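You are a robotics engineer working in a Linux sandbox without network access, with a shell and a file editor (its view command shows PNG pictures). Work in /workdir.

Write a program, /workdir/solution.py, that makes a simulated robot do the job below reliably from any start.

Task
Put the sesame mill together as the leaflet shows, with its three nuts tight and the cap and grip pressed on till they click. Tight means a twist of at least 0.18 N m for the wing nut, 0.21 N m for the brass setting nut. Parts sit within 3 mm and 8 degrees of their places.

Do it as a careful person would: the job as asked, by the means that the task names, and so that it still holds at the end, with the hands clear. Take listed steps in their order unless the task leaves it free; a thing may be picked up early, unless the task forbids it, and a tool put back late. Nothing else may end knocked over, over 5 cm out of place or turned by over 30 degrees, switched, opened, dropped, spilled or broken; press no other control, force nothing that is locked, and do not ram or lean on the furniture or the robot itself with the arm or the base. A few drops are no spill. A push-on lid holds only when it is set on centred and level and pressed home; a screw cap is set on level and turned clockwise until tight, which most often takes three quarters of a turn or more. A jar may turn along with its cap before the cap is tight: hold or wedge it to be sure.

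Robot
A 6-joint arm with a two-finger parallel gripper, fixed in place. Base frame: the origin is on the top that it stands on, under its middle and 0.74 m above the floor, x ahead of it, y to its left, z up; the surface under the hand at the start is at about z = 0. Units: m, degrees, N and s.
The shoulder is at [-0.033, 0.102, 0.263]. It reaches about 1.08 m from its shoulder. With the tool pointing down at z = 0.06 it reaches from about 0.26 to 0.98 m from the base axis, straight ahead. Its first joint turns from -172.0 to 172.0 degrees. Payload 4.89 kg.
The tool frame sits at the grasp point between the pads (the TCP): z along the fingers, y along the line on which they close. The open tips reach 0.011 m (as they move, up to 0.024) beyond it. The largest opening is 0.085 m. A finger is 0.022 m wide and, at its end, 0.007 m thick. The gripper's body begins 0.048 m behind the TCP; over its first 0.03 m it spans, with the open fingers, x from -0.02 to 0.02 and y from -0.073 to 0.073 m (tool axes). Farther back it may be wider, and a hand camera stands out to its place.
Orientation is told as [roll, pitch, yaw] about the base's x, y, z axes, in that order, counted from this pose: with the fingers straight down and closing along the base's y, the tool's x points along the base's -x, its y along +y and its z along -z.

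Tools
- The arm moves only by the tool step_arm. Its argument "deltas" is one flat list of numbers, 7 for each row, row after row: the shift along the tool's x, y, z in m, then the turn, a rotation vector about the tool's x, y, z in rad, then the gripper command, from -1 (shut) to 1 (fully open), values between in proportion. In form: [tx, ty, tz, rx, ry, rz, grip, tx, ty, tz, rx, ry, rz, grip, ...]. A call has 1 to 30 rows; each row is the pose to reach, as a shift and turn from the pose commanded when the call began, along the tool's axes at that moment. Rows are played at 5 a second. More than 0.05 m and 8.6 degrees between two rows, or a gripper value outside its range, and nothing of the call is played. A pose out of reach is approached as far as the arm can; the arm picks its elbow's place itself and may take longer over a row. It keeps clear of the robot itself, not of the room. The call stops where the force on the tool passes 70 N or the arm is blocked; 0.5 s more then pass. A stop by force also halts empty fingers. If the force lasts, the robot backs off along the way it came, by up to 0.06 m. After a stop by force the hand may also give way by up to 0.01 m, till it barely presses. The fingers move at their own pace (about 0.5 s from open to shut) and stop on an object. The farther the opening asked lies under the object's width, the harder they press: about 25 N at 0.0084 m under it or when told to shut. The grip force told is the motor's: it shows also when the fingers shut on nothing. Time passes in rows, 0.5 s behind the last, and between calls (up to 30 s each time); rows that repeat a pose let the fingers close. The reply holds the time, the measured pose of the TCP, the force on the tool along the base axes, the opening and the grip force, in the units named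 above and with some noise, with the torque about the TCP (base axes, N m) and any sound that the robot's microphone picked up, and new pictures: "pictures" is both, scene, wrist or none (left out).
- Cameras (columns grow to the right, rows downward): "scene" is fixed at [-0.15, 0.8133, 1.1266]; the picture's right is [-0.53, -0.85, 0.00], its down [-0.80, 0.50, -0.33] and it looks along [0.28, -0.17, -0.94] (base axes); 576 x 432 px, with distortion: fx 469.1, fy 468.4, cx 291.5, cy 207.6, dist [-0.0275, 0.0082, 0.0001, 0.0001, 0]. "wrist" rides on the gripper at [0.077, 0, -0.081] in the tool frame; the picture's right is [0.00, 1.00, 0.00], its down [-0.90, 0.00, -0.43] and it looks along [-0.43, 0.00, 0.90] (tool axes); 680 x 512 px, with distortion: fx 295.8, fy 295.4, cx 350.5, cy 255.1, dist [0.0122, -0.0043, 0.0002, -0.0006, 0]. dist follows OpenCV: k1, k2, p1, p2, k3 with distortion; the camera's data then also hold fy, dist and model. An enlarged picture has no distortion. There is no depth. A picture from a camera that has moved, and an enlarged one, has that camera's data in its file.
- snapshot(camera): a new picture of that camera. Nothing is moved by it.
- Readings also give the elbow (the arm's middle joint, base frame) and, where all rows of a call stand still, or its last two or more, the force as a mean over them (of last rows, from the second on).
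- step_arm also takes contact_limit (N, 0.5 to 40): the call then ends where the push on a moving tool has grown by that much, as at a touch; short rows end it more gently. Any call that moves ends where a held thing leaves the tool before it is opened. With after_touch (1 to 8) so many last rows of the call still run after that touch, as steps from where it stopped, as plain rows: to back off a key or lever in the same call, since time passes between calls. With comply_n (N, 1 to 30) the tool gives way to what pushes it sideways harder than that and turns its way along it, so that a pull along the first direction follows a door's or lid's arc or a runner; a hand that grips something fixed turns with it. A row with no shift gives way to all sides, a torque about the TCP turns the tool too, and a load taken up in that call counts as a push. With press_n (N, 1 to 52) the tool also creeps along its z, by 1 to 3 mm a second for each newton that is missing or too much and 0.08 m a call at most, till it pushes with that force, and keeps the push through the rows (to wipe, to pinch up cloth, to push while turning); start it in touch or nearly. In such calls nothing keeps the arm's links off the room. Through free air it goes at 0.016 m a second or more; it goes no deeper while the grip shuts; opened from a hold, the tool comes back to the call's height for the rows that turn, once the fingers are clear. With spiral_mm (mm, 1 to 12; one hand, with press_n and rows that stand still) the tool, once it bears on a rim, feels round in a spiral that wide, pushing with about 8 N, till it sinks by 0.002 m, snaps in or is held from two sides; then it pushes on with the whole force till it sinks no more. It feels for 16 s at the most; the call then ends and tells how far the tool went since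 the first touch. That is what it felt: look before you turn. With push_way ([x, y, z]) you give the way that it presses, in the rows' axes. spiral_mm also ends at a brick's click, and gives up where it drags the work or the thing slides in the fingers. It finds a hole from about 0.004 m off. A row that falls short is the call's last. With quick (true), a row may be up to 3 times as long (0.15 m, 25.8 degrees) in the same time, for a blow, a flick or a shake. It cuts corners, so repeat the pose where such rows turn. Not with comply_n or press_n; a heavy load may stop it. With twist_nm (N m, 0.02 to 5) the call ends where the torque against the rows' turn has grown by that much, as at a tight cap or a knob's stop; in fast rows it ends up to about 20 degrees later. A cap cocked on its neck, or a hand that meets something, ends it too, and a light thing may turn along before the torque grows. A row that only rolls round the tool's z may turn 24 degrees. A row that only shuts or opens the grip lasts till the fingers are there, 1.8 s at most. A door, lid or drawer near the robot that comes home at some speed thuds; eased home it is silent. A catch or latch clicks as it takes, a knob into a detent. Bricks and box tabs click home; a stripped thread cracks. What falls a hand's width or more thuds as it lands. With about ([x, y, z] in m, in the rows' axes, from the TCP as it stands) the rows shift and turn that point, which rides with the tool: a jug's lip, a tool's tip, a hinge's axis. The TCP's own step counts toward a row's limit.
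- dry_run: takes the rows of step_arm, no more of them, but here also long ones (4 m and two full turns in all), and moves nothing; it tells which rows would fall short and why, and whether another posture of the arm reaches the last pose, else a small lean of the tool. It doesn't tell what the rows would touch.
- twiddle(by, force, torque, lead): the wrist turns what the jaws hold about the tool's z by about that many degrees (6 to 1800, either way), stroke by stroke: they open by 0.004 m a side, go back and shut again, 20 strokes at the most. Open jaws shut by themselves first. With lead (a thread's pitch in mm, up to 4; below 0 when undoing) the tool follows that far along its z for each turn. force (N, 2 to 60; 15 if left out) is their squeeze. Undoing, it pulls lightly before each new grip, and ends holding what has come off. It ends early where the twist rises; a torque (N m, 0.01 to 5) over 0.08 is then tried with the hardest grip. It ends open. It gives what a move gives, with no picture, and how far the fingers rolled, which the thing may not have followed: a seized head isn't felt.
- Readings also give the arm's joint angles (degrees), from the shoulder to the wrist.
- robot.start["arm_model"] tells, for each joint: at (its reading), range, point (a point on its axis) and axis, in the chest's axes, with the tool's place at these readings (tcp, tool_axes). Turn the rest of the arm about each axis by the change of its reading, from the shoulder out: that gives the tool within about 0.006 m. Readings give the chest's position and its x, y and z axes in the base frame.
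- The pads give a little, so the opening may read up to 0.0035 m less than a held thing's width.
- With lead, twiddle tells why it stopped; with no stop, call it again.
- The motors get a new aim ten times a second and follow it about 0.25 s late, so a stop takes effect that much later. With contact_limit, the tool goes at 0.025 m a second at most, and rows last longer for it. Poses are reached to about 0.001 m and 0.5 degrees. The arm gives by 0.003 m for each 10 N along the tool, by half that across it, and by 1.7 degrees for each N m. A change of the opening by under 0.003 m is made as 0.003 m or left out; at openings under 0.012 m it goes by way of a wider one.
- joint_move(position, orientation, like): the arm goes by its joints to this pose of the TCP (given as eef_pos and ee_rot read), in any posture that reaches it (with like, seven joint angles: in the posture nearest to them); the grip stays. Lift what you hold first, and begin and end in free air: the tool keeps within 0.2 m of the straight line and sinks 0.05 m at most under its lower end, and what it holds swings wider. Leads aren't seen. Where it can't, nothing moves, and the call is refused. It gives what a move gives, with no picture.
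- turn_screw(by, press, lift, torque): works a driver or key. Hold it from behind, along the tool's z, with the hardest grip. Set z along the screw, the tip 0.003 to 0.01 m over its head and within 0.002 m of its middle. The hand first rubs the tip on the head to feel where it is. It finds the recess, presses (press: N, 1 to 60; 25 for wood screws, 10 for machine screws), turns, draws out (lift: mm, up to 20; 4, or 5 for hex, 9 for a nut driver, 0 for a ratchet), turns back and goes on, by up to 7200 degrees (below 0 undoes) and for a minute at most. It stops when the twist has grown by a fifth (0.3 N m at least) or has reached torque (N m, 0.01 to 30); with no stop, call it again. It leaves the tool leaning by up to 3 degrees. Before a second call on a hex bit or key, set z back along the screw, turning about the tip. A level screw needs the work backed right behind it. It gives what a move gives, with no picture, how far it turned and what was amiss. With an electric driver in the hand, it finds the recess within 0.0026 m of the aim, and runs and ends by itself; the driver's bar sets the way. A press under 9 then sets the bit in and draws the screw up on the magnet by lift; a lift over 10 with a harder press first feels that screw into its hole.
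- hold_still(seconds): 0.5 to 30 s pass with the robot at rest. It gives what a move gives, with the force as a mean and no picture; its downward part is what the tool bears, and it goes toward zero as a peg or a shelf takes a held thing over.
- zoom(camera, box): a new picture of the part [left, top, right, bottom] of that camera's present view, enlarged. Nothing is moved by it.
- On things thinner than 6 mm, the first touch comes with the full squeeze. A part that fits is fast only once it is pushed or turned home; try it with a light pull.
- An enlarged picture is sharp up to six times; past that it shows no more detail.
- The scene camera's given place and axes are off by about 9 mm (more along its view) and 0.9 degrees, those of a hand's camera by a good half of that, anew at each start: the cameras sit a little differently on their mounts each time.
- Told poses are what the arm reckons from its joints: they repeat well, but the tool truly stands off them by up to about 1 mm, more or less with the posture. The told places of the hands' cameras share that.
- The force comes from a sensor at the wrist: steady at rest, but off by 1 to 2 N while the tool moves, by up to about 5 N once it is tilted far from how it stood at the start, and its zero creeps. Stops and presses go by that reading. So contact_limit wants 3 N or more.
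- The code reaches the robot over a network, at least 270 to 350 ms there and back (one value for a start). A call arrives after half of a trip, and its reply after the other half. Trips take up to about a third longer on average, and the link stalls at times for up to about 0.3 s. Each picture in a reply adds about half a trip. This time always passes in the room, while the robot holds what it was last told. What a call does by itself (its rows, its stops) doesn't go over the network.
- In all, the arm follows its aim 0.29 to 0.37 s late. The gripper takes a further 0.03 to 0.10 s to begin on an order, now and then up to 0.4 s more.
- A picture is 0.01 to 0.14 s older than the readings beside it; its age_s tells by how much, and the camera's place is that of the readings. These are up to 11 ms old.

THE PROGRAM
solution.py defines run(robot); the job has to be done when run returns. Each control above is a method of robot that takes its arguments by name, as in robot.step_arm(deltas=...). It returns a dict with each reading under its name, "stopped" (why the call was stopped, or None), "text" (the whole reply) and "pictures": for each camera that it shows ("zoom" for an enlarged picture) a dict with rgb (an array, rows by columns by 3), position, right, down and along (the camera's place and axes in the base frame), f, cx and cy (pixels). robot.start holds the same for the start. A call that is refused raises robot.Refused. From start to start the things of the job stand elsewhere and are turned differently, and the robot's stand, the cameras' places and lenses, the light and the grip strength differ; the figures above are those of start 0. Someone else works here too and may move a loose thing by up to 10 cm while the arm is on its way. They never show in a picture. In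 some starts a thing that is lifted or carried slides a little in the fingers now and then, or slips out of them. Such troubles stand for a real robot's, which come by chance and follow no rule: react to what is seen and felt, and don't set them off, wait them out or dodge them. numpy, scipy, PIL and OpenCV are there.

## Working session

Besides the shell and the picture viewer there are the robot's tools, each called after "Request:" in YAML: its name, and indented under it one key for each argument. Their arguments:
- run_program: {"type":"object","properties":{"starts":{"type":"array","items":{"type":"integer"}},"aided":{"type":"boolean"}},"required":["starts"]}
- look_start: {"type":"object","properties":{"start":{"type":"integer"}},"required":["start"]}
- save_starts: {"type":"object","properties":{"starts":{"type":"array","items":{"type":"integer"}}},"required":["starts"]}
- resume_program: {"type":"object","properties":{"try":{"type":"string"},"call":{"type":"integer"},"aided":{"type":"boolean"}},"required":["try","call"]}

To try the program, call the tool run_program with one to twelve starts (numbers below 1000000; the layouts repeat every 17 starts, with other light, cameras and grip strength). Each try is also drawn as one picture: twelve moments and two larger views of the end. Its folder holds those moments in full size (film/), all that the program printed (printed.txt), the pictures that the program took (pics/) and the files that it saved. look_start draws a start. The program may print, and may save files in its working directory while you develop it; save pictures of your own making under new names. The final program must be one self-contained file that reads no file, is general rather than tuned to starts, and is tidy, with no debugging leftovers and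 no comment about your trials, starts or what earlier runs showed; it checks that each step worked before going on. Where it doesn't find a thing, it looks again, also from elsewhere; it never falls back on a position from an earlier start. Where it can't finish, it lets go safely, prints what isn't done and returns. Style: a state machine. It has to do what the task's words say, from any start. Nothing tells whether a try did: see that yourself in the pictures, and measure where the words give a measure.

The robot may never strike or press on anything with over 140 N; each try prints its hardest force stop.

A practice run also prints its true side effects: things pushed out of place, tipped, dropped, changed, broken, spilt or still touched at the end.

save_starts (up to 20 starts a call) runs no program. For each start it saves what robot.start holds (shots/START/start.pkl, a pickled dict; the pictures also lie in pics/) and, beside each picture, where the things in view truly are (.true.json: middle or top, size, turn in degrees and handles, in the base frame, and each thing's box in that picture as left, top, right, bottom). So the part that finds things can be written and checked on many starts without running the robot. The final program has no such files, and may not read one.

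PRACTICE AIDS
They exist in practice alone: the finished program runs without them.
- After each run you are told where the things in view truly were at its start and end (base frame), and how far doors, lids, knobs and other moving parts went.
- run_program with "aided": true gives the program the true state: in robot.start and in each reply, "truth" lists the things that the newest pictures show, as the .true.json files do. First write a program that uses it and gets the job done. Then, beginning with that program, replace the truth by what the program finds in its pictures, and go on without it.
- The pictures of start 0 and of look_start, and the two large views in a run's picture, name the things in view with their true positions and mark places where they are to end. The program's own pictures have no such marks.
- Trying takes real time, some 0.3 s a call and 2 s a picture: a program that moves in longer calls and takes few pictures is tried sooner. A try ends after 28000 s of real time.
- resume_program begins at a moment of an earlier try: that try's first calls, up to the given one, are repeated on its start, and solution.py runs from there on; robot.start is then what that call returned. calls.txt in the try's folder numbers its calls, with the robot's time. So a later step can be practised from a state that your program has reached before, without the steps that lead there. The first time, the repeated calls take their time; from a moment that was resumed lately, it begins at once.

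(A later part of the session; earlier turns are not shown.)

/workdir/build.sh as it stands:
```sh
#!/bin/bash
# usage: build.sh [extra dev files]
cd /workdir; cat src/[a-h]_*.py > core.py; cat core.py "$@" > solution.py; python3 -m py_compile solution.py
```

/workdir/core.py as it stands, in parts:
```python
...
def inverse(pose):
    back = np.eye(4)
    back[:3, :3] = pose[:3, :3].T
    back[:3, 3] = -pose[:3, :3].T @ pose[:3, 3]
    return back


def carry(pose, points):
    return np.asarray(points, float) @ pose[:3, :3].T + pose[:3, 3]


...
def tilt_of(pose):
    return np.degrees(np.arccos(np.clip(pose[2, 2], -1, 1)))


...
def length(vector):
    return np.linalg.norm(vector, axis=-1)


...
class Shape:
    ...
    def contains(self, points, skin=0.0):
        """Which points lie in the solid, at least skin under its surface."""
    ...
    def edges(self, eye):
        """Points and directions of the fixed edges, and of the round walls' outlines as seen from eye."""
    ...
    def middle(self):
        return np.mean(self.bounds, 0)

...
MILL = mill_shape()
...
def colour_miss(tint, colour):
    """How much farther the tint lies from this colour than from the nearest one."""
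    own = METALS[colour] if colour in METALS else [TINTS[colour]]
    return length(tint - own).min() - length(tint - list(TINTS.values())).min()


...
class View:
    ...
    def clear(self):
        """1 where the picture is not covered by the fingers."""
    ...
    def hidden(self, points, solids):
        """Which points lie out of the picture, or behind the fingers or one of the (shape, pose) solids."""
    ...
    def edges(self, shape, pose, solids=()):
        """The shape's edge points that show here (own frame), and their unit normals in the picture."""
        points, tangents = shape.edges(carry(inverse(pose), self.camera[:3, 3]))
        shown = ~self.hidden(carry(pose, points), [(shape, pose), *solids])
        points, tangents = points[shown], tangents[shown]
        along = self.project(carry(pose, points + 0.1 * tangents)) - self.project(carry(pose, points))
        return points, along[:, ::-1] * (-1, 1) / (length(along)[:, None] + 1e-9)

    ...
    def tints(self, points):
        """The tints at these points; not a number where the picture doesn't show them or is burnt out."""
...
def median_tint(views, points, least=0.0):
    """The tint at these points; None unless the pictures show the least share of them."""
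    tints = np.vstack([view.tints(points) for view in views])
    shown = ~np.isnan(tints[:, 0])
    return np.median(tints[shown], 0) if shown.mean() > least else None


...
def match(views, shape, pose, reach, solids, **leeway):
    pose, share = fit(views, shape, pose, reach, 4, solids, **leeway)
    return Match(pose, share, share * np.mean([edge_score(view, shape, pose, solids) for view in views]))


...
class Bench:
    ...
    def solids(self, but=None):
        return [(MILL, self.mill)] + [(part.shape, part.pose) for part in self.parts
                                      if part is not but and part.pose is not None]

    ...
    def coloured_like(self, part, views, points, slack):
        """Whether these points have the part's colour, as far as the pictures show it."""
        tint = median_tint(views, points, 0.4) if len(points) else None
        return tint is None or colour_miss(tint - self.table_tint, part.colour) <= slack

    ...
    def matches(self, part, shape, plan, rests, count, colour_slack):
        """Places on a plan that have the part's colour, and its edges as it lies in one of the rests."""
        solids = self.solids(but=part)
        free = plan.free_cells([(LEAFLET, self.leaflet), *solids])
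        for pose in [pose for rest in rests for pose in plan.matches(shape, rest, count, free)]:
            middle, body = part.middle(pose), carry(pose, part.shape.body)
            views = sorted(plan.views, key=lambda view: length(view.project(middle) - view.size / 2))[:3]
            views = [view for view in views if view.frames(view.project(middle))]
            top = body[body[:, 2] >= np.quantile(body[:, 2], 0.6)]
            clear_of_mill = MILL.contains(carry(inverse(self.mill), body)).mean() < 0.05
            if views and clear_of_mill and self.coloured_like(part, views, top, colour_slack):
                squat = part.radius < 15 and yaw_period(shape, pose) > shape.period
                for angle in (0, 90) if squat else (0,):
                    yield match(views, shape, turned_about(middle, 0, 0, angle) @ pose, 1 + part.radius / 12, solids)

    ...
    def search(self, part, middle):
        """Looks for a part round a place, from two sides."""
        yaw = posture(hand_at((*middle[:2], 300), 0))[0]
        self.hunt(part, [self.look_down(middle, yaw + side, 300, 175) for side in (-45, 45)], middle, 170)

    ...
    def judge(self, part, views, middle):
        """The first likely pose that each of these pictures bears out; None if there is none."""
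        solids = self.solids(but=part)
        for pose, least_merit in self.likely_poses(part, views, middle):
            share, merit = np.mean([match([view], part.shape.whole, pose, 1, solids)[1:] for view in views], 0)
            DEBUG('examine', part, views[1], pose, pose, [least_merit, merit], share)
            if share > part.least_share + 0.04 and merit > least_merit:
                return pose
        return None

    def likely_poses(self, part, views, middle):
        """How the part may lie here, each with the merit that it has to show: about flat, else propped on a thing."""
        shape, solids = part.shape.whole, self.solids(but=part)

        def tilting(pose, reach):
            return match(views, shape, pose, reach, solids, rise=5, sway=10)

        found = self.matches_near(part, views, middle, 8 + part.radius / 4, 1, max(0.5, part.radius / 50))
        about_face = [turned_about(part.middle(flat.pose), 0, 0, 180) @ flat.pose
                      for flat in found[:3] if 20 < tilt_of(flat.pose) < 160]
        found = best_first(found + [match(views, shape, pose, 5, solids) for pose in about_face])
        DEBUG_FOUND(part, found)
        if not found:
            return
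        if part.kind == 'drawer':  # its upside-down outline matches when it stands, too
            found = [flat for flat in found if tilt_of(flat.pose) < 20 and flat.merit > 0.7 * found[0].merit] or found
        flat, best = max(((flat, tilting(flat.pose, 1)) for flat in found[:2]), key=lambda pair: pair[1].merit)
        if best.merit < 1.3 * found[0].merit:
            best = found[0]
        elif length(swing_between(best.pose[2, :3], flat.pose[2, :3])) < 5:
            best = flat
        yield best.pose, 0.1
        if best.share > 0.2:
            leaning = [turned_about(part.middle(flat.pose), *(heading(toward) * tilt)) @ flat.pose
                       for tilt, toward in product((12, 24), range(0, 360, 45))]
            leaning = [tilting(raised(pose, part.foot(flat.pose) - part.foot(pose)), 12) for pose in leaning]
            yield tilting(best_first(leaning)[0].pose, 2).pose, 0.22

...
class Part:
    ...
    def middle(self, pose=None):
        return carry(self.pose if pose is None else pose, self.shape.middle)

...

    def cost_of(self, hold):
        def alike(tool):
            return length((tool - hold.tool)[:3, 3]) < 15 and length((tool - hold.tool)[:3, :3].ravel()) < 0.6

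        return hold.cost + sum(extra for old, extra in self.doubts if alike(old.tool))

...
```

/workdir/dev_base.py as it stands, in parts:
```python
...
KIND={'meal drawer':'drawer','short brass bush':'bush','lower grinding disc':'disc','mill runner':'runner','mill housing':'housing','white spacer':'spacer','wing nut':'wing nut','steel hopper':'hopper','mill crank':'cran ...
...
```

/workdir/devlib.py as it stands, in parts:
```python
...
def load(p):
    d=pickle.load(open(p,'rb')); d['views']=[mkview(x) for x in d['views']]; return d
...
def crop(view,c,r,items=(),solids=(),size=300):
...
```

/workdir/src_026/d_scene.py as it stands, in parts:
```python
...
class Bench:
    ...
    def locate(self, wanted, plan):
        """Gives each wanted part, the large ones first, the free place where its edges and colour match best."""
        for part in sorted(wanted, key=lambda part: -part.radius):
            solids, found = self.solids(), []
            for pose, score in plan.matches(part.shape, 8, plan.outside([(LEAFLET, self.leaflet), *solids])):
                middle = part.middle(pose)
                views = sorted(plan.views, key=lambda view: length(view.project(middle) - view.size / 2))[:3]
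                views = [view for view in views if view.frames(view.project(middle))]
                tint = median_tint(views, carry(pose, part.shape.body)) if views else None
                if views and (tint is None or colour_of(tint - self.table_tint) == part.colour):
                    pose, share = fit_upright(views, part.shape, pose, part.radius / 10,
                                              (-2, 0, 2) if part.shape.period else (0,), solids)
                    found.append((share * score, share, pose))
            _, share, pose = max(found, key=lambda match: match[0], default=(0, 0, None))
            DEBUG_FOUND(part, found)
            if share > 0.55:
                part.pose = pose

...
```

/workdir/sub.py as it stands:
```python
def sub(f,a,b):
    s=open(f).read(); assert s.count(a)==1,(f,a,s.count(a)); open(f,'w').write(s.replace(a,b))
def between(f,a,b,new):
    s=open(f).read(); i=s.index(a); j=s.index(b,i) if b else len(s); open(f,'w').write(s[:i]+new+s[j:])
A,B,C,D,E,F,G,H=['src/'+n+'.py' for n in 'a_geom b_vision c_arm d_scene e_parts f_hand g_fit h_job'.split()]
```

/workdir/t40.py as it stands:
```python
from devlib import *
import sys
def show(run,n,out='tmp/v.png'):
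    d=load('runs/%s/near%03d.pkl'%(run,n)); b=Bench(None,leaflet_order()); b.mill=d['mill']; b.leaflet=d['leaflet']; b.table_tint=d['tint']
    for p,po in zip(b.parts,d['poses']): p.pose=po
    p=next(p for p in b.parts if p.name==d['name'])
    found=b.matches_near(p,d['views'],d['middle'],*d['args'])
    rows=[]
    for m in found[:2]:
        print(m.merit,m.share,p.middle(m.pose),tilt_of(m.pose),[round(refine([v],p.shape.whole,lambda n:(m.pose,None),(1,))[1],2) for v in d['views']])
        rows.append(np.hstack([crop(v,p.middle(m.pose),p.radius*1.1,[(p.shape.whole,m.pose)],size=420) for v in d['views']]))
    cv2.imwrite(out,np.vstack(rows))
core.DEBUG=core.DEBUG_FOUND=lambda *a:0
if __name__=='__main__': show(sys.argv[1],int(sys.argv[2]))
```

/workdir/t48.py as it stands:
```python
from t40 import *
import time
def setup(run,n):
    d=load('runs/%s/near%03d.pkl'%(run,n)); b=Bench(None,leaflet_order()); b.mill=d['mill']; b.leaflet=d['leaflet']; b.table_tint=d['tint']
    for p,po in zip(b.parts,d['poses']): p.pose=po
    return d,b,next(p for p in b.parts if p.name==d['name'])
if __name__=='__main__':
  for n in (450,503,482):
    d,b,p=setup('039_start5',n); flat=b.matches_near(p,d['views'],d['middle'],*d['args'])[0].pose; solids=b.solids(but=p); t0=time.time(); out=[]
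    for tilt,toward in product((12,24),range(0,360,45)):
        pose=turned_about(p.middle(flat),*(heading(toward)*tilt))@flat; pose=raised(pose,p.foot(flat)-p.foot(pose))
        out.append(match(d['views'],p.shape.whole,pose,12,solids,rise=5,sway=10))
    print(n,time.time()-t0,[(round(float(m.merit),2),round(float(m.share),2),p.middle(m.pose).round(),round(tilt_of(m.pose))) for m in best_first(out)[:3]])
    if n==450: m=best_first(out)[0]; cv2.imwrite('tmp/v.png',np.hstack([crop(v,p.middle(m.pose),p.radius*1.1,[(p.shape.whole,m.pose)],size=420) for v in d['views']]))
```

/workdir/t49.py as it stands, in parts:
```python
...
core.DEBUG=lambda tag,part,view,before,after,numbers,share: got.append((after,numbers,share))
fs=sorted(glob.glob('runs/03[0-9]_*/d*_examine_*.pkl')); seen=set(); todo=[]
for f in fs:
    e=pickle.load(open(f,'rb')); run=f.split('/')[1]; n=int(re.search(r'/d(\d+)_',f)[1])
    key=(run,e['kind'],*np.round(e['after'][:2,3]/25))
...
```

```bash
cd /workdir && cat > t50.py <<'EOF'
from t48 import *
got=[]
core.DEBUG=lambda tag,part,view,before,after,numbers,share: got.append((after,numbers,share))
rows=[]
for a in sys.argv[1:]:
    run,n=a.split(':'); d,b,p=setup(run,int(n)); got.clear(); b.judge(p,d['views'],d['middle']); po=got[-1][0]; print(p.middle(po),tilt_of(po),[(g[1],g[2]) for g in got])
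    rows.append(np.hstack([crop(v,p.middle(po),p.radius*1.5,[(p.shape.whole,po)],b.solids(but=p),size=400) for v in d['views']]))
cv2.imwrite('tmp/v.png',np.vstack(rows))
EOF
OMP_NUM_THREADS=1 python3 t50.py 037_start113:494 039_start12:441; sed -n '/CASE drawer/,$p' runs/039_start12/log.txt | grep -v "found \(housing\|hopper\|crank\|lower\|first\|second\|blue\|axle\|brass\|runner\)" | cut -c1-190
```

```text
[310.89 588.8   17.18] 79.51988687708386 [([0.1, np.float64(0.1211120188121776)], np.float64(0.29337488233193754)), ([0.22, np.float64(0.30772610613704426)], np.float64(0.6581481481481481))]
[216.52 383.33  16.98] 179.99799873982153 [([0.1, np.float64(0.11174946258975316)], np.float64(0.4200076678292252))]
365 CASE drawer
365 STATE set_aside drawer t=1130
368   SHIFT drawer from t0 w52 c1.6 pick-30,-0 put70,-0 tilt100 fall10
385 STATE find drawer t=1172
389   found drawer 0.23/0.57[212. 231.  26.]t90 0.18/0.50[210. 231.  26.]t90 0.15/0.47[331. 552.  26.]t90
395   found drawer 0.01/0.16[234. 226.  26.]t90 0.01/0.16[233. 227.  26.]t90 0.01/0.12[233. 232.  26.]t90
395   examine drawer [0.01 0.01 0.02] 0.18 | est [233.6 226.1  26. ] true [214 387  31] t46 y118.0 z[0.0, 0.061]
402   found drawer 0.04/0.26[322. 577.  26.]t90 0.02/0.21[322. 581.  26.]t90 0.02/0.22[310. 529.  71.]t180
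402   examine drawer [0.04 0.12 0.06] 0.31 | est [322.2 577.   26. ] true [214 387  31] t46 y118.0 z[0.0, 0.061]
409   found drawer 0.04/0.24[373. 347.  26.]t90 0.03/0.22[373. 352.  26.]t90 0.02/0.19[339. 357.  26.]t90
409   examine drawer [0.04 0.04 0.05] 0.26 | est [373.  347.3  26. ] true [214 387  31] t46 y118.0 z[0.0, 0.061]
411   seated drawer [-18.26   0.01  -0.01   0.31] 0.31 | est [219.7 599.4  25. ] true [214 387  31] t46 y118.0 z[0.0, 0.061]
427   found drawer 0.19/0.48[211. 397.  17.]t0 0.18/0.45[189. 383.  17.]t0
427   found drawer 0.25/0.50[328. 596.  26.]t90 0.20/0.48[329. 620.  26.]t90 0.20/0.43[329. 583.  26.]t90
434   found drawer 0.05/0.24[324. 592.  26.]t90 0.04/0.25[344. 602.  17.]t180 0.02/0.18[341. 594.  17.]t0
434   examine drawer [0.05 0.11 0.13] 0.35 | est [343.4 602.7  17.6] true [214 387  31] t46 y118.0 z[0.0, 0.061]
441   found drawer 0.08/0.36[217. 383.  17.]t180 0.05/0.33[218. 380.  17.]t0 0.04/0.25[212. 391.  26.]t90
441   examine drawer [0.08 0.13 0.11] 0.42 | est [216.5 383.3  17. ] true [214 387  31] t46 y118.0 z[0.0, 0.061]
441 STATE take drawer t=1397
441 STATE set_aside drawer t=1397
442   SHIFT drawer from t180 w52 c1.6 pick-30,-0 put70,0 tilt80 fall0
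445   SETBACK it is not between the pads
445 STATE recover drawer t=1422
449 STATE find drawer t=1429
453   found drawer 0.31/0.71[209. 388.  26.]t90 0.10/0.44[208. 462.  60.]t90 0.09/0.37[337. 534.  26.]t90
459   found drawer 0.26/0.58[210. 389.  26.]t90 0.20/0.52[210. 389.  26.]t90 0.12/0.40[210. 389.  26.]t90
459   examine drawer [0.26 0.26 0.3 ] 0.67 | est [209.6 389.   26. ] true [210 389  26] t90 y156.0 z[0.0, 0.052]
459 STATE take drawer t=1466
459 STATE set_aside drawer t=1466
460   SHIFT drawer from t90 w34 c0.9 pick-0,0 put0,50 tilt40 fall0
471 STATE find drawer t=1508
475   found drawer 0.48/0.69[249. 438.  17.]t0 0.35/0.59[248. 437.  17.]t180 0.33/0.61[244. 461.  17.]t0
481   found drawer 0.24/0.49[250. 437.  17.]t0 0.22/0.54[247. 436.  17.]t180 0.05/0.29[234. 431.  26.]t90
481   examine drawer [0.24 0.39 0.4 ] 0.67 | est [247.7 437.1  19.6] true [248 438  20] t6 y14.0 z[0.0, 0.04]
481 STATE take drawer t=1549
485   confirm drawer [ 0.38 -0.54  0.  ] 0.67 | est [248.1 436.5  19.6] true [248 438  20] t6 y14.0 z[0.0, 0.04]
488 RESULT drawer from t180 steps 8
488 STATE recover drawer t=1574
```

View /workdir/tmp/v.png

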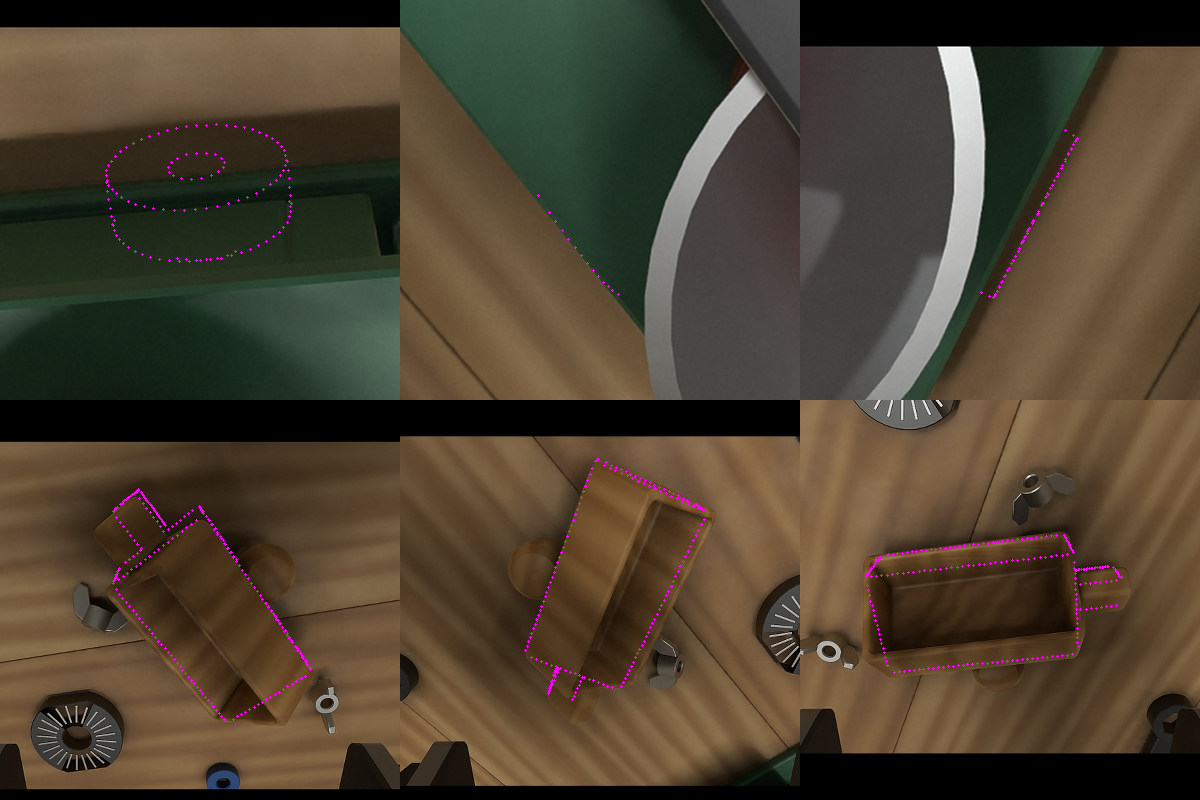

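```bash
cd /workdir && python3 - <<'EOF'
from sub import *
sub(D,"""        solids = self.solids(but=part)
        for pose, least_merit in self.likely_poses(part, views, middle):
            share, merit = np.mean([match([view], part.shape.whole, pose, 1, solids)[1:] for view in views], 0)
""","""        shape, solids = part.shape.whole, self.solids(but=part)
        for pose, least_merit in self.likely_poses(part, views, middle):
            weights = [len(view.edges(shape, pose, solids)[0]) ** 2 + 1 for view in views]
            share, merit = np.average([match([view], shape, pose, 1, solids)[1:] for view in views], 0, weights)
""")
EOF
./build.sh dev_base.py; OMP_NUM_THREADS=1 python3 t50.py 037_start113:494 037_start113:543 038_start7:616 039_start5:450 039_start11:265 038_start4:326; for s in 7 5; do sed -n '/CASE axle cap/,/RESULT/p' runs/039_start$s/log.txt | grep  "examine\|SHIFT\|SETBACK\|RESULT\|heard" | cut -c1-170; done
```

```text
[316.15 577.95  10.05] 104.99291235585987 [([0.1, np.float64(0.2823985077187844)], np.float64(0.5986534719262648))]
[316.96 559.67  11.51] 108.26510921624514 [([0.1, np.float64(0.25128287568649943)], np.float64(0.67116176600517))]
[350.04 444.68  13.42] 71.6706974496502 [([0.1, np.float64(0.027944934061951008)], np.float64(0.2692389989625681)), ([0.22, np.float64(0.20554518920357787)], np.float64(0.6174455041727682))]
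[124.34 773.4   41.13] 20.236507735027622 [([0.1, np.float64(0.053420754971279585)], np.float64(0.2572191377996245)), ([0.22, np.float64(0.36260775513702387)], np.float64(0.6193484012062234))]
[117.51 345.39  12.31] 89.99961912842241 [([0.1, np.float64(0.2362387059352359)], np.float64(0.5203341569875568))]
[138.91 769.76  12.55] 83.0024985920108 [([0.1, np.float64(0.13173094786763032)], np.float64(0.5522999443323223))]
145   SHIFT axle cap from t0 w16 c0.0 pick0,0 put70,0 tilt70 fall10
165   examine axle cap [0.36 0.36 0.39] 0.86 | est [ 59.  538.8   8.7] true [ 59 539   9] t139 y-56.0 z[-0.004, 0.021]
168   SHIFT axle cap from t139 w16 c4.2 pick50,-0 put-35,0 tilt54 fall1
188   examine axle cap [0.34 0.34 0.36] 0.85 | est [ 63.9 530.2   8.7] true [ 64 530   9] t139 y-107.0 z[-0.003, 0.021]
211   SHIFT axle cap from t139 w16 c2.0 pick20,-0 put-35,0 tilt84 fall4
231   examine axle cap [0.38 0.38 0.39] 0.89 | est [ 63.7 529.8   8. ] true [ 64 530   8] t180 y-85.0 z[0.0, 0.016]
232   SHIFT axle cap from t180 w16 c3.8 pick-30,-0 put65,-0 tilt85 fall4
253   examine axle cap [0.32 0.32 0.32] 0.94 | est [ 50.8 530.4   7.9] true [ 50 531   8] t90 y32.0 z[0.0, 0.017]
254   SHIFT axle cap from t90 w16 c3.5 pick-20,0 put65,0 tilt5 fall7
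275   examine axle cap [0.32 0.32 0.34] 0.95 | est [ 50.8 527.6   8. ] true [ 51 528   8] t0 y25.0 z[0.0, 0.016]
281 RESULT axle cap from t139 steps 13
84   SHIFT axle cap from t0 w16 c0.0 pick0,0 put70,0 tilt70 fall9
104   examine axle cap [0.43 0.43 0.44] 0.88 | est [181.8 418.4   8.7] true [182 419   9] t138 y-48.0 z[-0.005, 0.022]
107   SHIFT axle cap from t139 w16 c4.2 pick50,0 put-35,-0 tilt54 fall1
129   examine axle cap [0.32 0.32 0.35] 0.92 | est [227.9 768.2   7.9] true [228 769   8] t90 y89.0 z[-0.003, 0.019]
130   SHIFT axle cap from t90 w16 c3.5 pick-20,0 put65,0 tilt5 fall7
152   examine axle cap [0.34 0.34 0.34] 0.9 | est [ 42.  682.3   8. ] true [ 42 683   8] t0 y-164.0 z[0.0, 0.016]
155   SETBACK it is no longer where it was
169   examine axle cap [0.35 0.35 0.37] 0.92 | est [-19.7 761.    8. ] true [-20 761   8] t0 y-163.0 z[0.0, 0.016]
175 RESULT axle cap from t139 steps 10
```

```bash
cd /workdir && cat > t51.py <<'EOF'
from t48 import *
import glob,re
fs=sorted(glob.glob('runs/03[0-9]_*/d*_examine_*.pkl')); res={}
def col(b,p,views,pose):
    body=carry(pose,p.shape.body); top=body[body[:,2]>=np.quantile(body[:,2],.6)][::3]; solids=b.solids(but=p)
    t=np.vstack([v.tints(top[~v.hidden(top,solids)]) for v in views]); t=t[~np.isnan(t[:,0])]
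    if not len(t): return 9
    return colour_miss(np.median(t,0)-b.table_tint,p.colour)
for f in fs:
    e=pickle.load(open(f,'rb')); run=f.split('/')[1]; n=int(re.search(r'/d(\d+)_',f)[1])
    if not e['truth']: continue
    try: d,b,p=setup(run,n)
    except FileNotFoundError: continue
    mid=p.middle(e['after']); ts=[t for t in e['truth'] if KIND.get(t['name'])==p.kind and length((np.array(t['centre'])*1000-mid)[:2])<14]
    vis=sum(len(v.edges(p.shape.whole,e['after'],b.solids(but=p))[0]) for v in d['views'])/max(1,sum(len(v.edges(p.shape.whole,e['after'])[0]) for v in d['views']))
    res.setdefault((p.kind,bool(ts)),[]).append((col(b,p,d['views'],e['after']),vis))
for k in sorted(res):
    v=np.array(res[k]); print(k,len(v),'miss',np.sort(v[:,0])[::-1 if k[1] else 1][:6],'vis',np.sort(v[:,1])[:4])
for run,n,m in(('037_start113',494,None),('037_start113',543,None),('038_start7',616,None)):
    d,b,p=setup(run,n)
    for pose,_ in b.likely_poses(p,d['views'],d['middle']): print(col(b,p,d['views'],pose),[len(v.edges(p.shape.whole,pose,b.solids(but=p))[0]) for v in d['views']],[len(v.edges(p.shape.whole,pose)[0]) for v in d['views']])
EOF
OMP_NUM_THREADS=1 timeout 570 python3 t51.py
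```

```text
('bush', False) 4 miss [0.11 0.15 0.16 0.19] vis [0.49 0.6  0.98 1.  ]
('bush', True) 10 miss [0. 0. 0. 0. 0. 0.] vis [1. 1. 1. 1.]
('cap', True) 15 miss [0. 0. 0. 0. 0. 0.] vis [1. 1. 1. 1.]
('collar', True) 10 miss [0. 0. 0. 0. 0. 0.] vis [1. 1. 1. 1.]
('crank', True) 16 miss [0. 0. 0. 0. 0. 0.] vis [0.99 0.99 1.   1.  ]
('disc', True) 26 miss [0. 0. 0. 0. 0. 0.] vis [1. 1. 1. 1.]
('drawer', False) 5 miss [0.   0.08 0.12 0.12 0.14] vis [0.62 0.97 0.99 1.  ]
('drawer', True) 11 miss [0. 0. 0. 0. 0. 0.] vis [0.98 1.   1.   1.  ]
('grip', False) 2 miss [0.12 0.12] vis [0.71 0.72]
('grip', True) 26 miss [0. 0. 0. 0. 0. 0.] vis [1. 1. 1. 1.]
('hopper', False) 1 miss [9.] vis [0.09]
('hopper', True) 21 miss [0. 0. 0. 0. 0. 0.] vis [1. 1. 1. 1.]
('housing', True) 20 miss [0. 0. 0. 0. 0. 0.] vis [0.98 1.   1.   1.  ]
('nut', False) 16 miss [-0.14 -0.02  0.14  0.16  0.18  0.18] vis [0.05 0.13 0.38 0.42]
('nut', True) 50 miss [0. 0. 0. 0. 0. 0.] vis [0.95 0.95 0.95 0.95]
('runner', False) 18 miss [0. 0. 0. 0. 0. 0.] vis [1. 1. 1. 1.]
('runner', True) 58 miss [0. 0. 0. 0. 0. 0.] vis [1. 1. 1. 1.]
('spacer', True) 7 miss [0. 0. 0. 0. 0. 0.] vis [1. 1. 1. 1.]
('wing nut', False) 16 miss [0.   0.03 0.07 0.08 0.08 0.09] vis [0.51 0.58 0.61 0.64]
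('wing nut', True) 126 miss [0. 0. 0. 0. 0. 0.] vis [1. 1. 1. 1.]
0.17805117813888016 [163, 37, 69] [165, 147, 140]
0.04308790594334011 [120, 14, 75] [120, 145, 165]
0.17765927893902955 [145, 31, 47] [179, 147, 147]
0.1912952013254814 [110, 73, 73] [113, 164, 133]
0.19318427282423015 [124, 135, 143] [124, 135, 143]
0.4101218984979603 [113, 136, 129] [113, 178, 135]
```

```bash
cd /workdir && python3 - <<'EOF'
from sub import *
sub(D,"""            weights = [len(view.edges(shape, pose, solids)[0]) ** 2 + 1 for view in views]
""","""            weights = [len(view.edges(shape, pose, solids)[0]) + 1 for view in views]
""")
sub(D,"""            if share > part.least_share + 0.04 and merit > least_merit:
                return pose
""","""            if (share > part.least_share + 0.04 and merit > least_merit
                    and self.coloured_like(part, views, part.top(pose), 0.08)):
                return pose
""")
sub(D,"""            middle, body = part.middle(pose), carry(pose, part.shape.body)
""","""            middle = part.middle(pose)
""")
sub(D,"""            top = body[body[:, 2] >= np.quantile(body[:, 2], 0.6)]
            clear_of_mill = MILL.contains(carry(inverse(self.mill), body)).mean() < 0.05
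            if views and clear_of_mill and self.coloured_like(part, views, top, colour_slack):
""","""            clear_of_mill = MILL.contains(carry(inverse(self.mill) @ pose, part.shape.body)).mean() < 0.05
            if views and clear_of_mill and self.coloured_like(part, views, part.top(pose), colour_slack):
""")
sub(E,"""    def cost_of(self, hold):""","""    def top(self, pose):
        \"\"\"Points in the upper part of its body, where its colour shows from above.\"\"\"
        body = carry(pose, self.shape.body)
        return body[body[:, 2] >= np.quantile(body[:, 2], 0.6)]

    def cost_of(self, hold):""")
EOF
./build.sh dev_base.py; cat > t52.py <<'EOF'
from t48 import *
got=[]
core.DEBUG=lambda tag,part,view,before,after,numbers,share: got.append((after,numbers,share))
for a in sys.argv[1:]:
    run,n=a.split(':'); d,b,p=setup(run,int(n)); got.clear(); r=b.judge(p,d['views'],d['middle'])
    print(a,p.kind,'none' if r is None else 't%.0f'%tilt_of(r),['%.2f/%.2f miss %.2f'%(g[2],g[1][-1],colour_miss(median_tint(d['views'],p.top(g[0]))-b.table_tint,p.colour)) for g in got])
EOF
export OMP_NUM_THREADS=1; python3 t52.py 037_start113:494 037_start113:543 038_start7:616 039_start5:450 039_start11:265 & python3 t52.py 038_start4:326 038_start4:303 038_start11:269 034_start117:100 038_start13:108 038_start7:361; wait
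```

```text
038_start4:326 grip t83 ['0.56/0.14 miss 0.00']
038_start4:303 hopper none ['0.23/0.04 miss 0.08', '0.39/0.15 miss 0.00']
038_start11:269 nut none []
034_start117:100 bush none ['0.45/0.10 miss 0.12', '0.59/0.15 miss 0.18']
038_start13:108 wing nut none ['0.53/0.04 miss 0.06', '0.53/0.06 miss 0.08']
038_start7:361 disc t90 ['0.73/0.33 miss 0.00']
037_start113:494 nut none ['0.47/0.21 miss 0.19', '0.54/0.25 miss 0.31']
037_start113:543 nut none ['0.50/0.19 miss 0.17', '0.58/0.25 miss 0.32']
038_start7:616 nut none ['0.27/0.03 miss 0.19', '0.61/0.20 miss 0.41']
039_start5:450 runner t20 ['0.26/0.05 miss 0.00', '0.62/0.37 miss 0.00']
039_start11:265 crank t90 ['0.52/0.24 miss 0.00']
```

```bash
cd /workdir && cp -r src src_040 && python3 final.py && wc -l solution.py && grep -n "DEBUG\|open(\|truth" solution.py; cp solution.py tmp/solution_040.py; sed -n 1,60p solution.py; cat rep.py | head -40
```

```text
2039 lines
2039 solution.py
"""Puts the sesame mill together as its leaflet shows.

The hand's camera finds the mill and the parts by matching their edges. A state machine (Job, at the end) then takes
one part after the other, sets it in, fastens it and looks whether it sits right; after a setback it frees the hand,
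looks for the part again and goes on.

Lengths are in mm and angles in degrees. A pose is a 4 x 4 matrix in the robot's base frame.
"""
from contextlib import suppress
from functools import cached_property, lru_cache
from itertools import product
from typing import NamedTuple

import cv2
import numpy as np
from scipy.optimize import least_squares
from scipy.spatial.distance import cdist
from scipy.spatial.transform import Rotation

# ---------------------------------------------------------------- poses

UP = np.array([0.0, 0.0, 1.0])
FINGERS_DOWN = np.diag([-1.0, 1.0, -1.0, 1.0])


def shift(x=0.0, y=0.0, z=0.0):
    pose = np.eye(4)
    pose[:3, 3] = x, y, z
    return pose


def turn(x=0.0, y=0.0, z=0.0):
    """The pose turned by this rotation vector."""
    pose = np.eye(4)
    pose[:3, :3] = cv2.Rodrigues(np.radians([x, y, z], dtype=float))[0]
    return pose


def upright(x, y, z=0.0, yaw=0.0):
    return shift(x, y, z) @ turn(z=yaw)


def raised(pose, height):
    return shift(z=height) @ pose


def turned_about(point, *vector):
    return shift(*point) @ turn(*vector) @ shift(*np.negative(point))


def inverse(pose):
    back = np.eye(4)
    back[:3, :3] = pose[:3, :3].T
    back[:3, 3] = -pose[:3, :3].T @ pose[:3, 3]
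    return back


def carry(pose, points):
    return np.asarray(points, float) @ pose[:3, :3].T + pose[:3, 3]

"""compact report of runs: python3 rep.py runs/024_*"""
import sys,re,os,glob
for r in sys.argv[1:]:
    L=open(r+'/log.txt').read().split('\n'); st=sorted(glob.glob(r+'/st/*.pkl'),key=os.path.getmtime)
    print('==',r,'real %.0f min'%((os.path.getmtime(st[-1])-os.path.getmtime(st[0]))/60))
    rows={}
    for l in L:
        m=re.match(r'(\d+)\s+(confirm|inspect|seated|crank) (.*?) \[(.*?)\] ([\d.]+)',l)
        if m:
            n=[float(x) for x in m[4].split()]; sh=float(m[5]); tag=m[2]
            odd=sh<.58 or (tag=='confirm' and max(abs(n[0]),abs(n[1]))>1.6) or (tag=='inspect' and (abs(n[0])>.85 or abs(n[1])>.7 or abs(n[3])>2)) or (tag=='seated' and abs(n[2])>1.8 and not('nut' in m[3] and 5<n[2]<9.2)) or tag=='crank'
            if odd: print(' ',l[:190])
        elif re.match(r'\d+\s+found',l):
            m=re.search(r' ([\d.]+)/([\d.]+)\[',l)
            if not m or float(m[2])<.64: print(' ',l[:120])
        elif 'tighten' in l and 'STATE' not in l:
            v=[float(x) for x in l[l.index('[')+1:l.index(']')].split()]; print(' ',l[:l.index('[')],len(v),'steps, first peak %.2f, last %.2f'%(max(v[:8]),v[-1]),l[l.index(']')+1:])
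        elif 'STATE' in l:
            if re.search('recover|give_up|STATE find ',l): print(' ',l)
        elif l.strip() and not re.search('heard: snap$|the tool went since|sank and bears',l) or 'spiral' in l: print(' ',l[:200])
```

```bash
cd /workdir; ls; wc -l solution.py; cmp solution.py tmp/solution_040.py && echo same; grep -n "DEBUG\|truth\|open(" solution.py | head
```

```text
__pycache__
ba.py
build.sh
cal.py
core.py
dev_base.py
dev_drop.py
dev_probe.py
dev_reach.py
dev_survey.py
dev_turn.py
dev_x.py
dev_y.py
devlib.py
final.py
fit0.py
jt.py
lib0.py
mont.py
pics
rect.py
rep.py
replay.py
runs
sheet.py
shots
solution.py
src
src_025
src_026
src_027
src_030
src_030b
src_031
src_034
src_036
src_039
src_040
src_old1
start0
stats.py
sub.py
t1.py
t10.py
t11.py
t12.py
t13.py
t14.py
t15.py
t16.py
t17.py
t18.py
t19.py
t2.py
t20.py
t21.py
t22.py
t23.py
t24.py
t25.py
t26.py
t27.py
t28.py
t29.py
t3.py
t30.py
t31.py
t32.py
t33.py
t34.py
t35.py
t36.py
t37.py
t38.py
t39.py
t4.py
t40.py
t41.py
t42.py
t43.py
t44.py
t45.py
t46.py
t47.py
t48.py
t49.py
t5.py
t50.py
t51.py
t52.py
t6.py
t7.py
t8.py
t9.py
tmp
2039 solution.py
same
```

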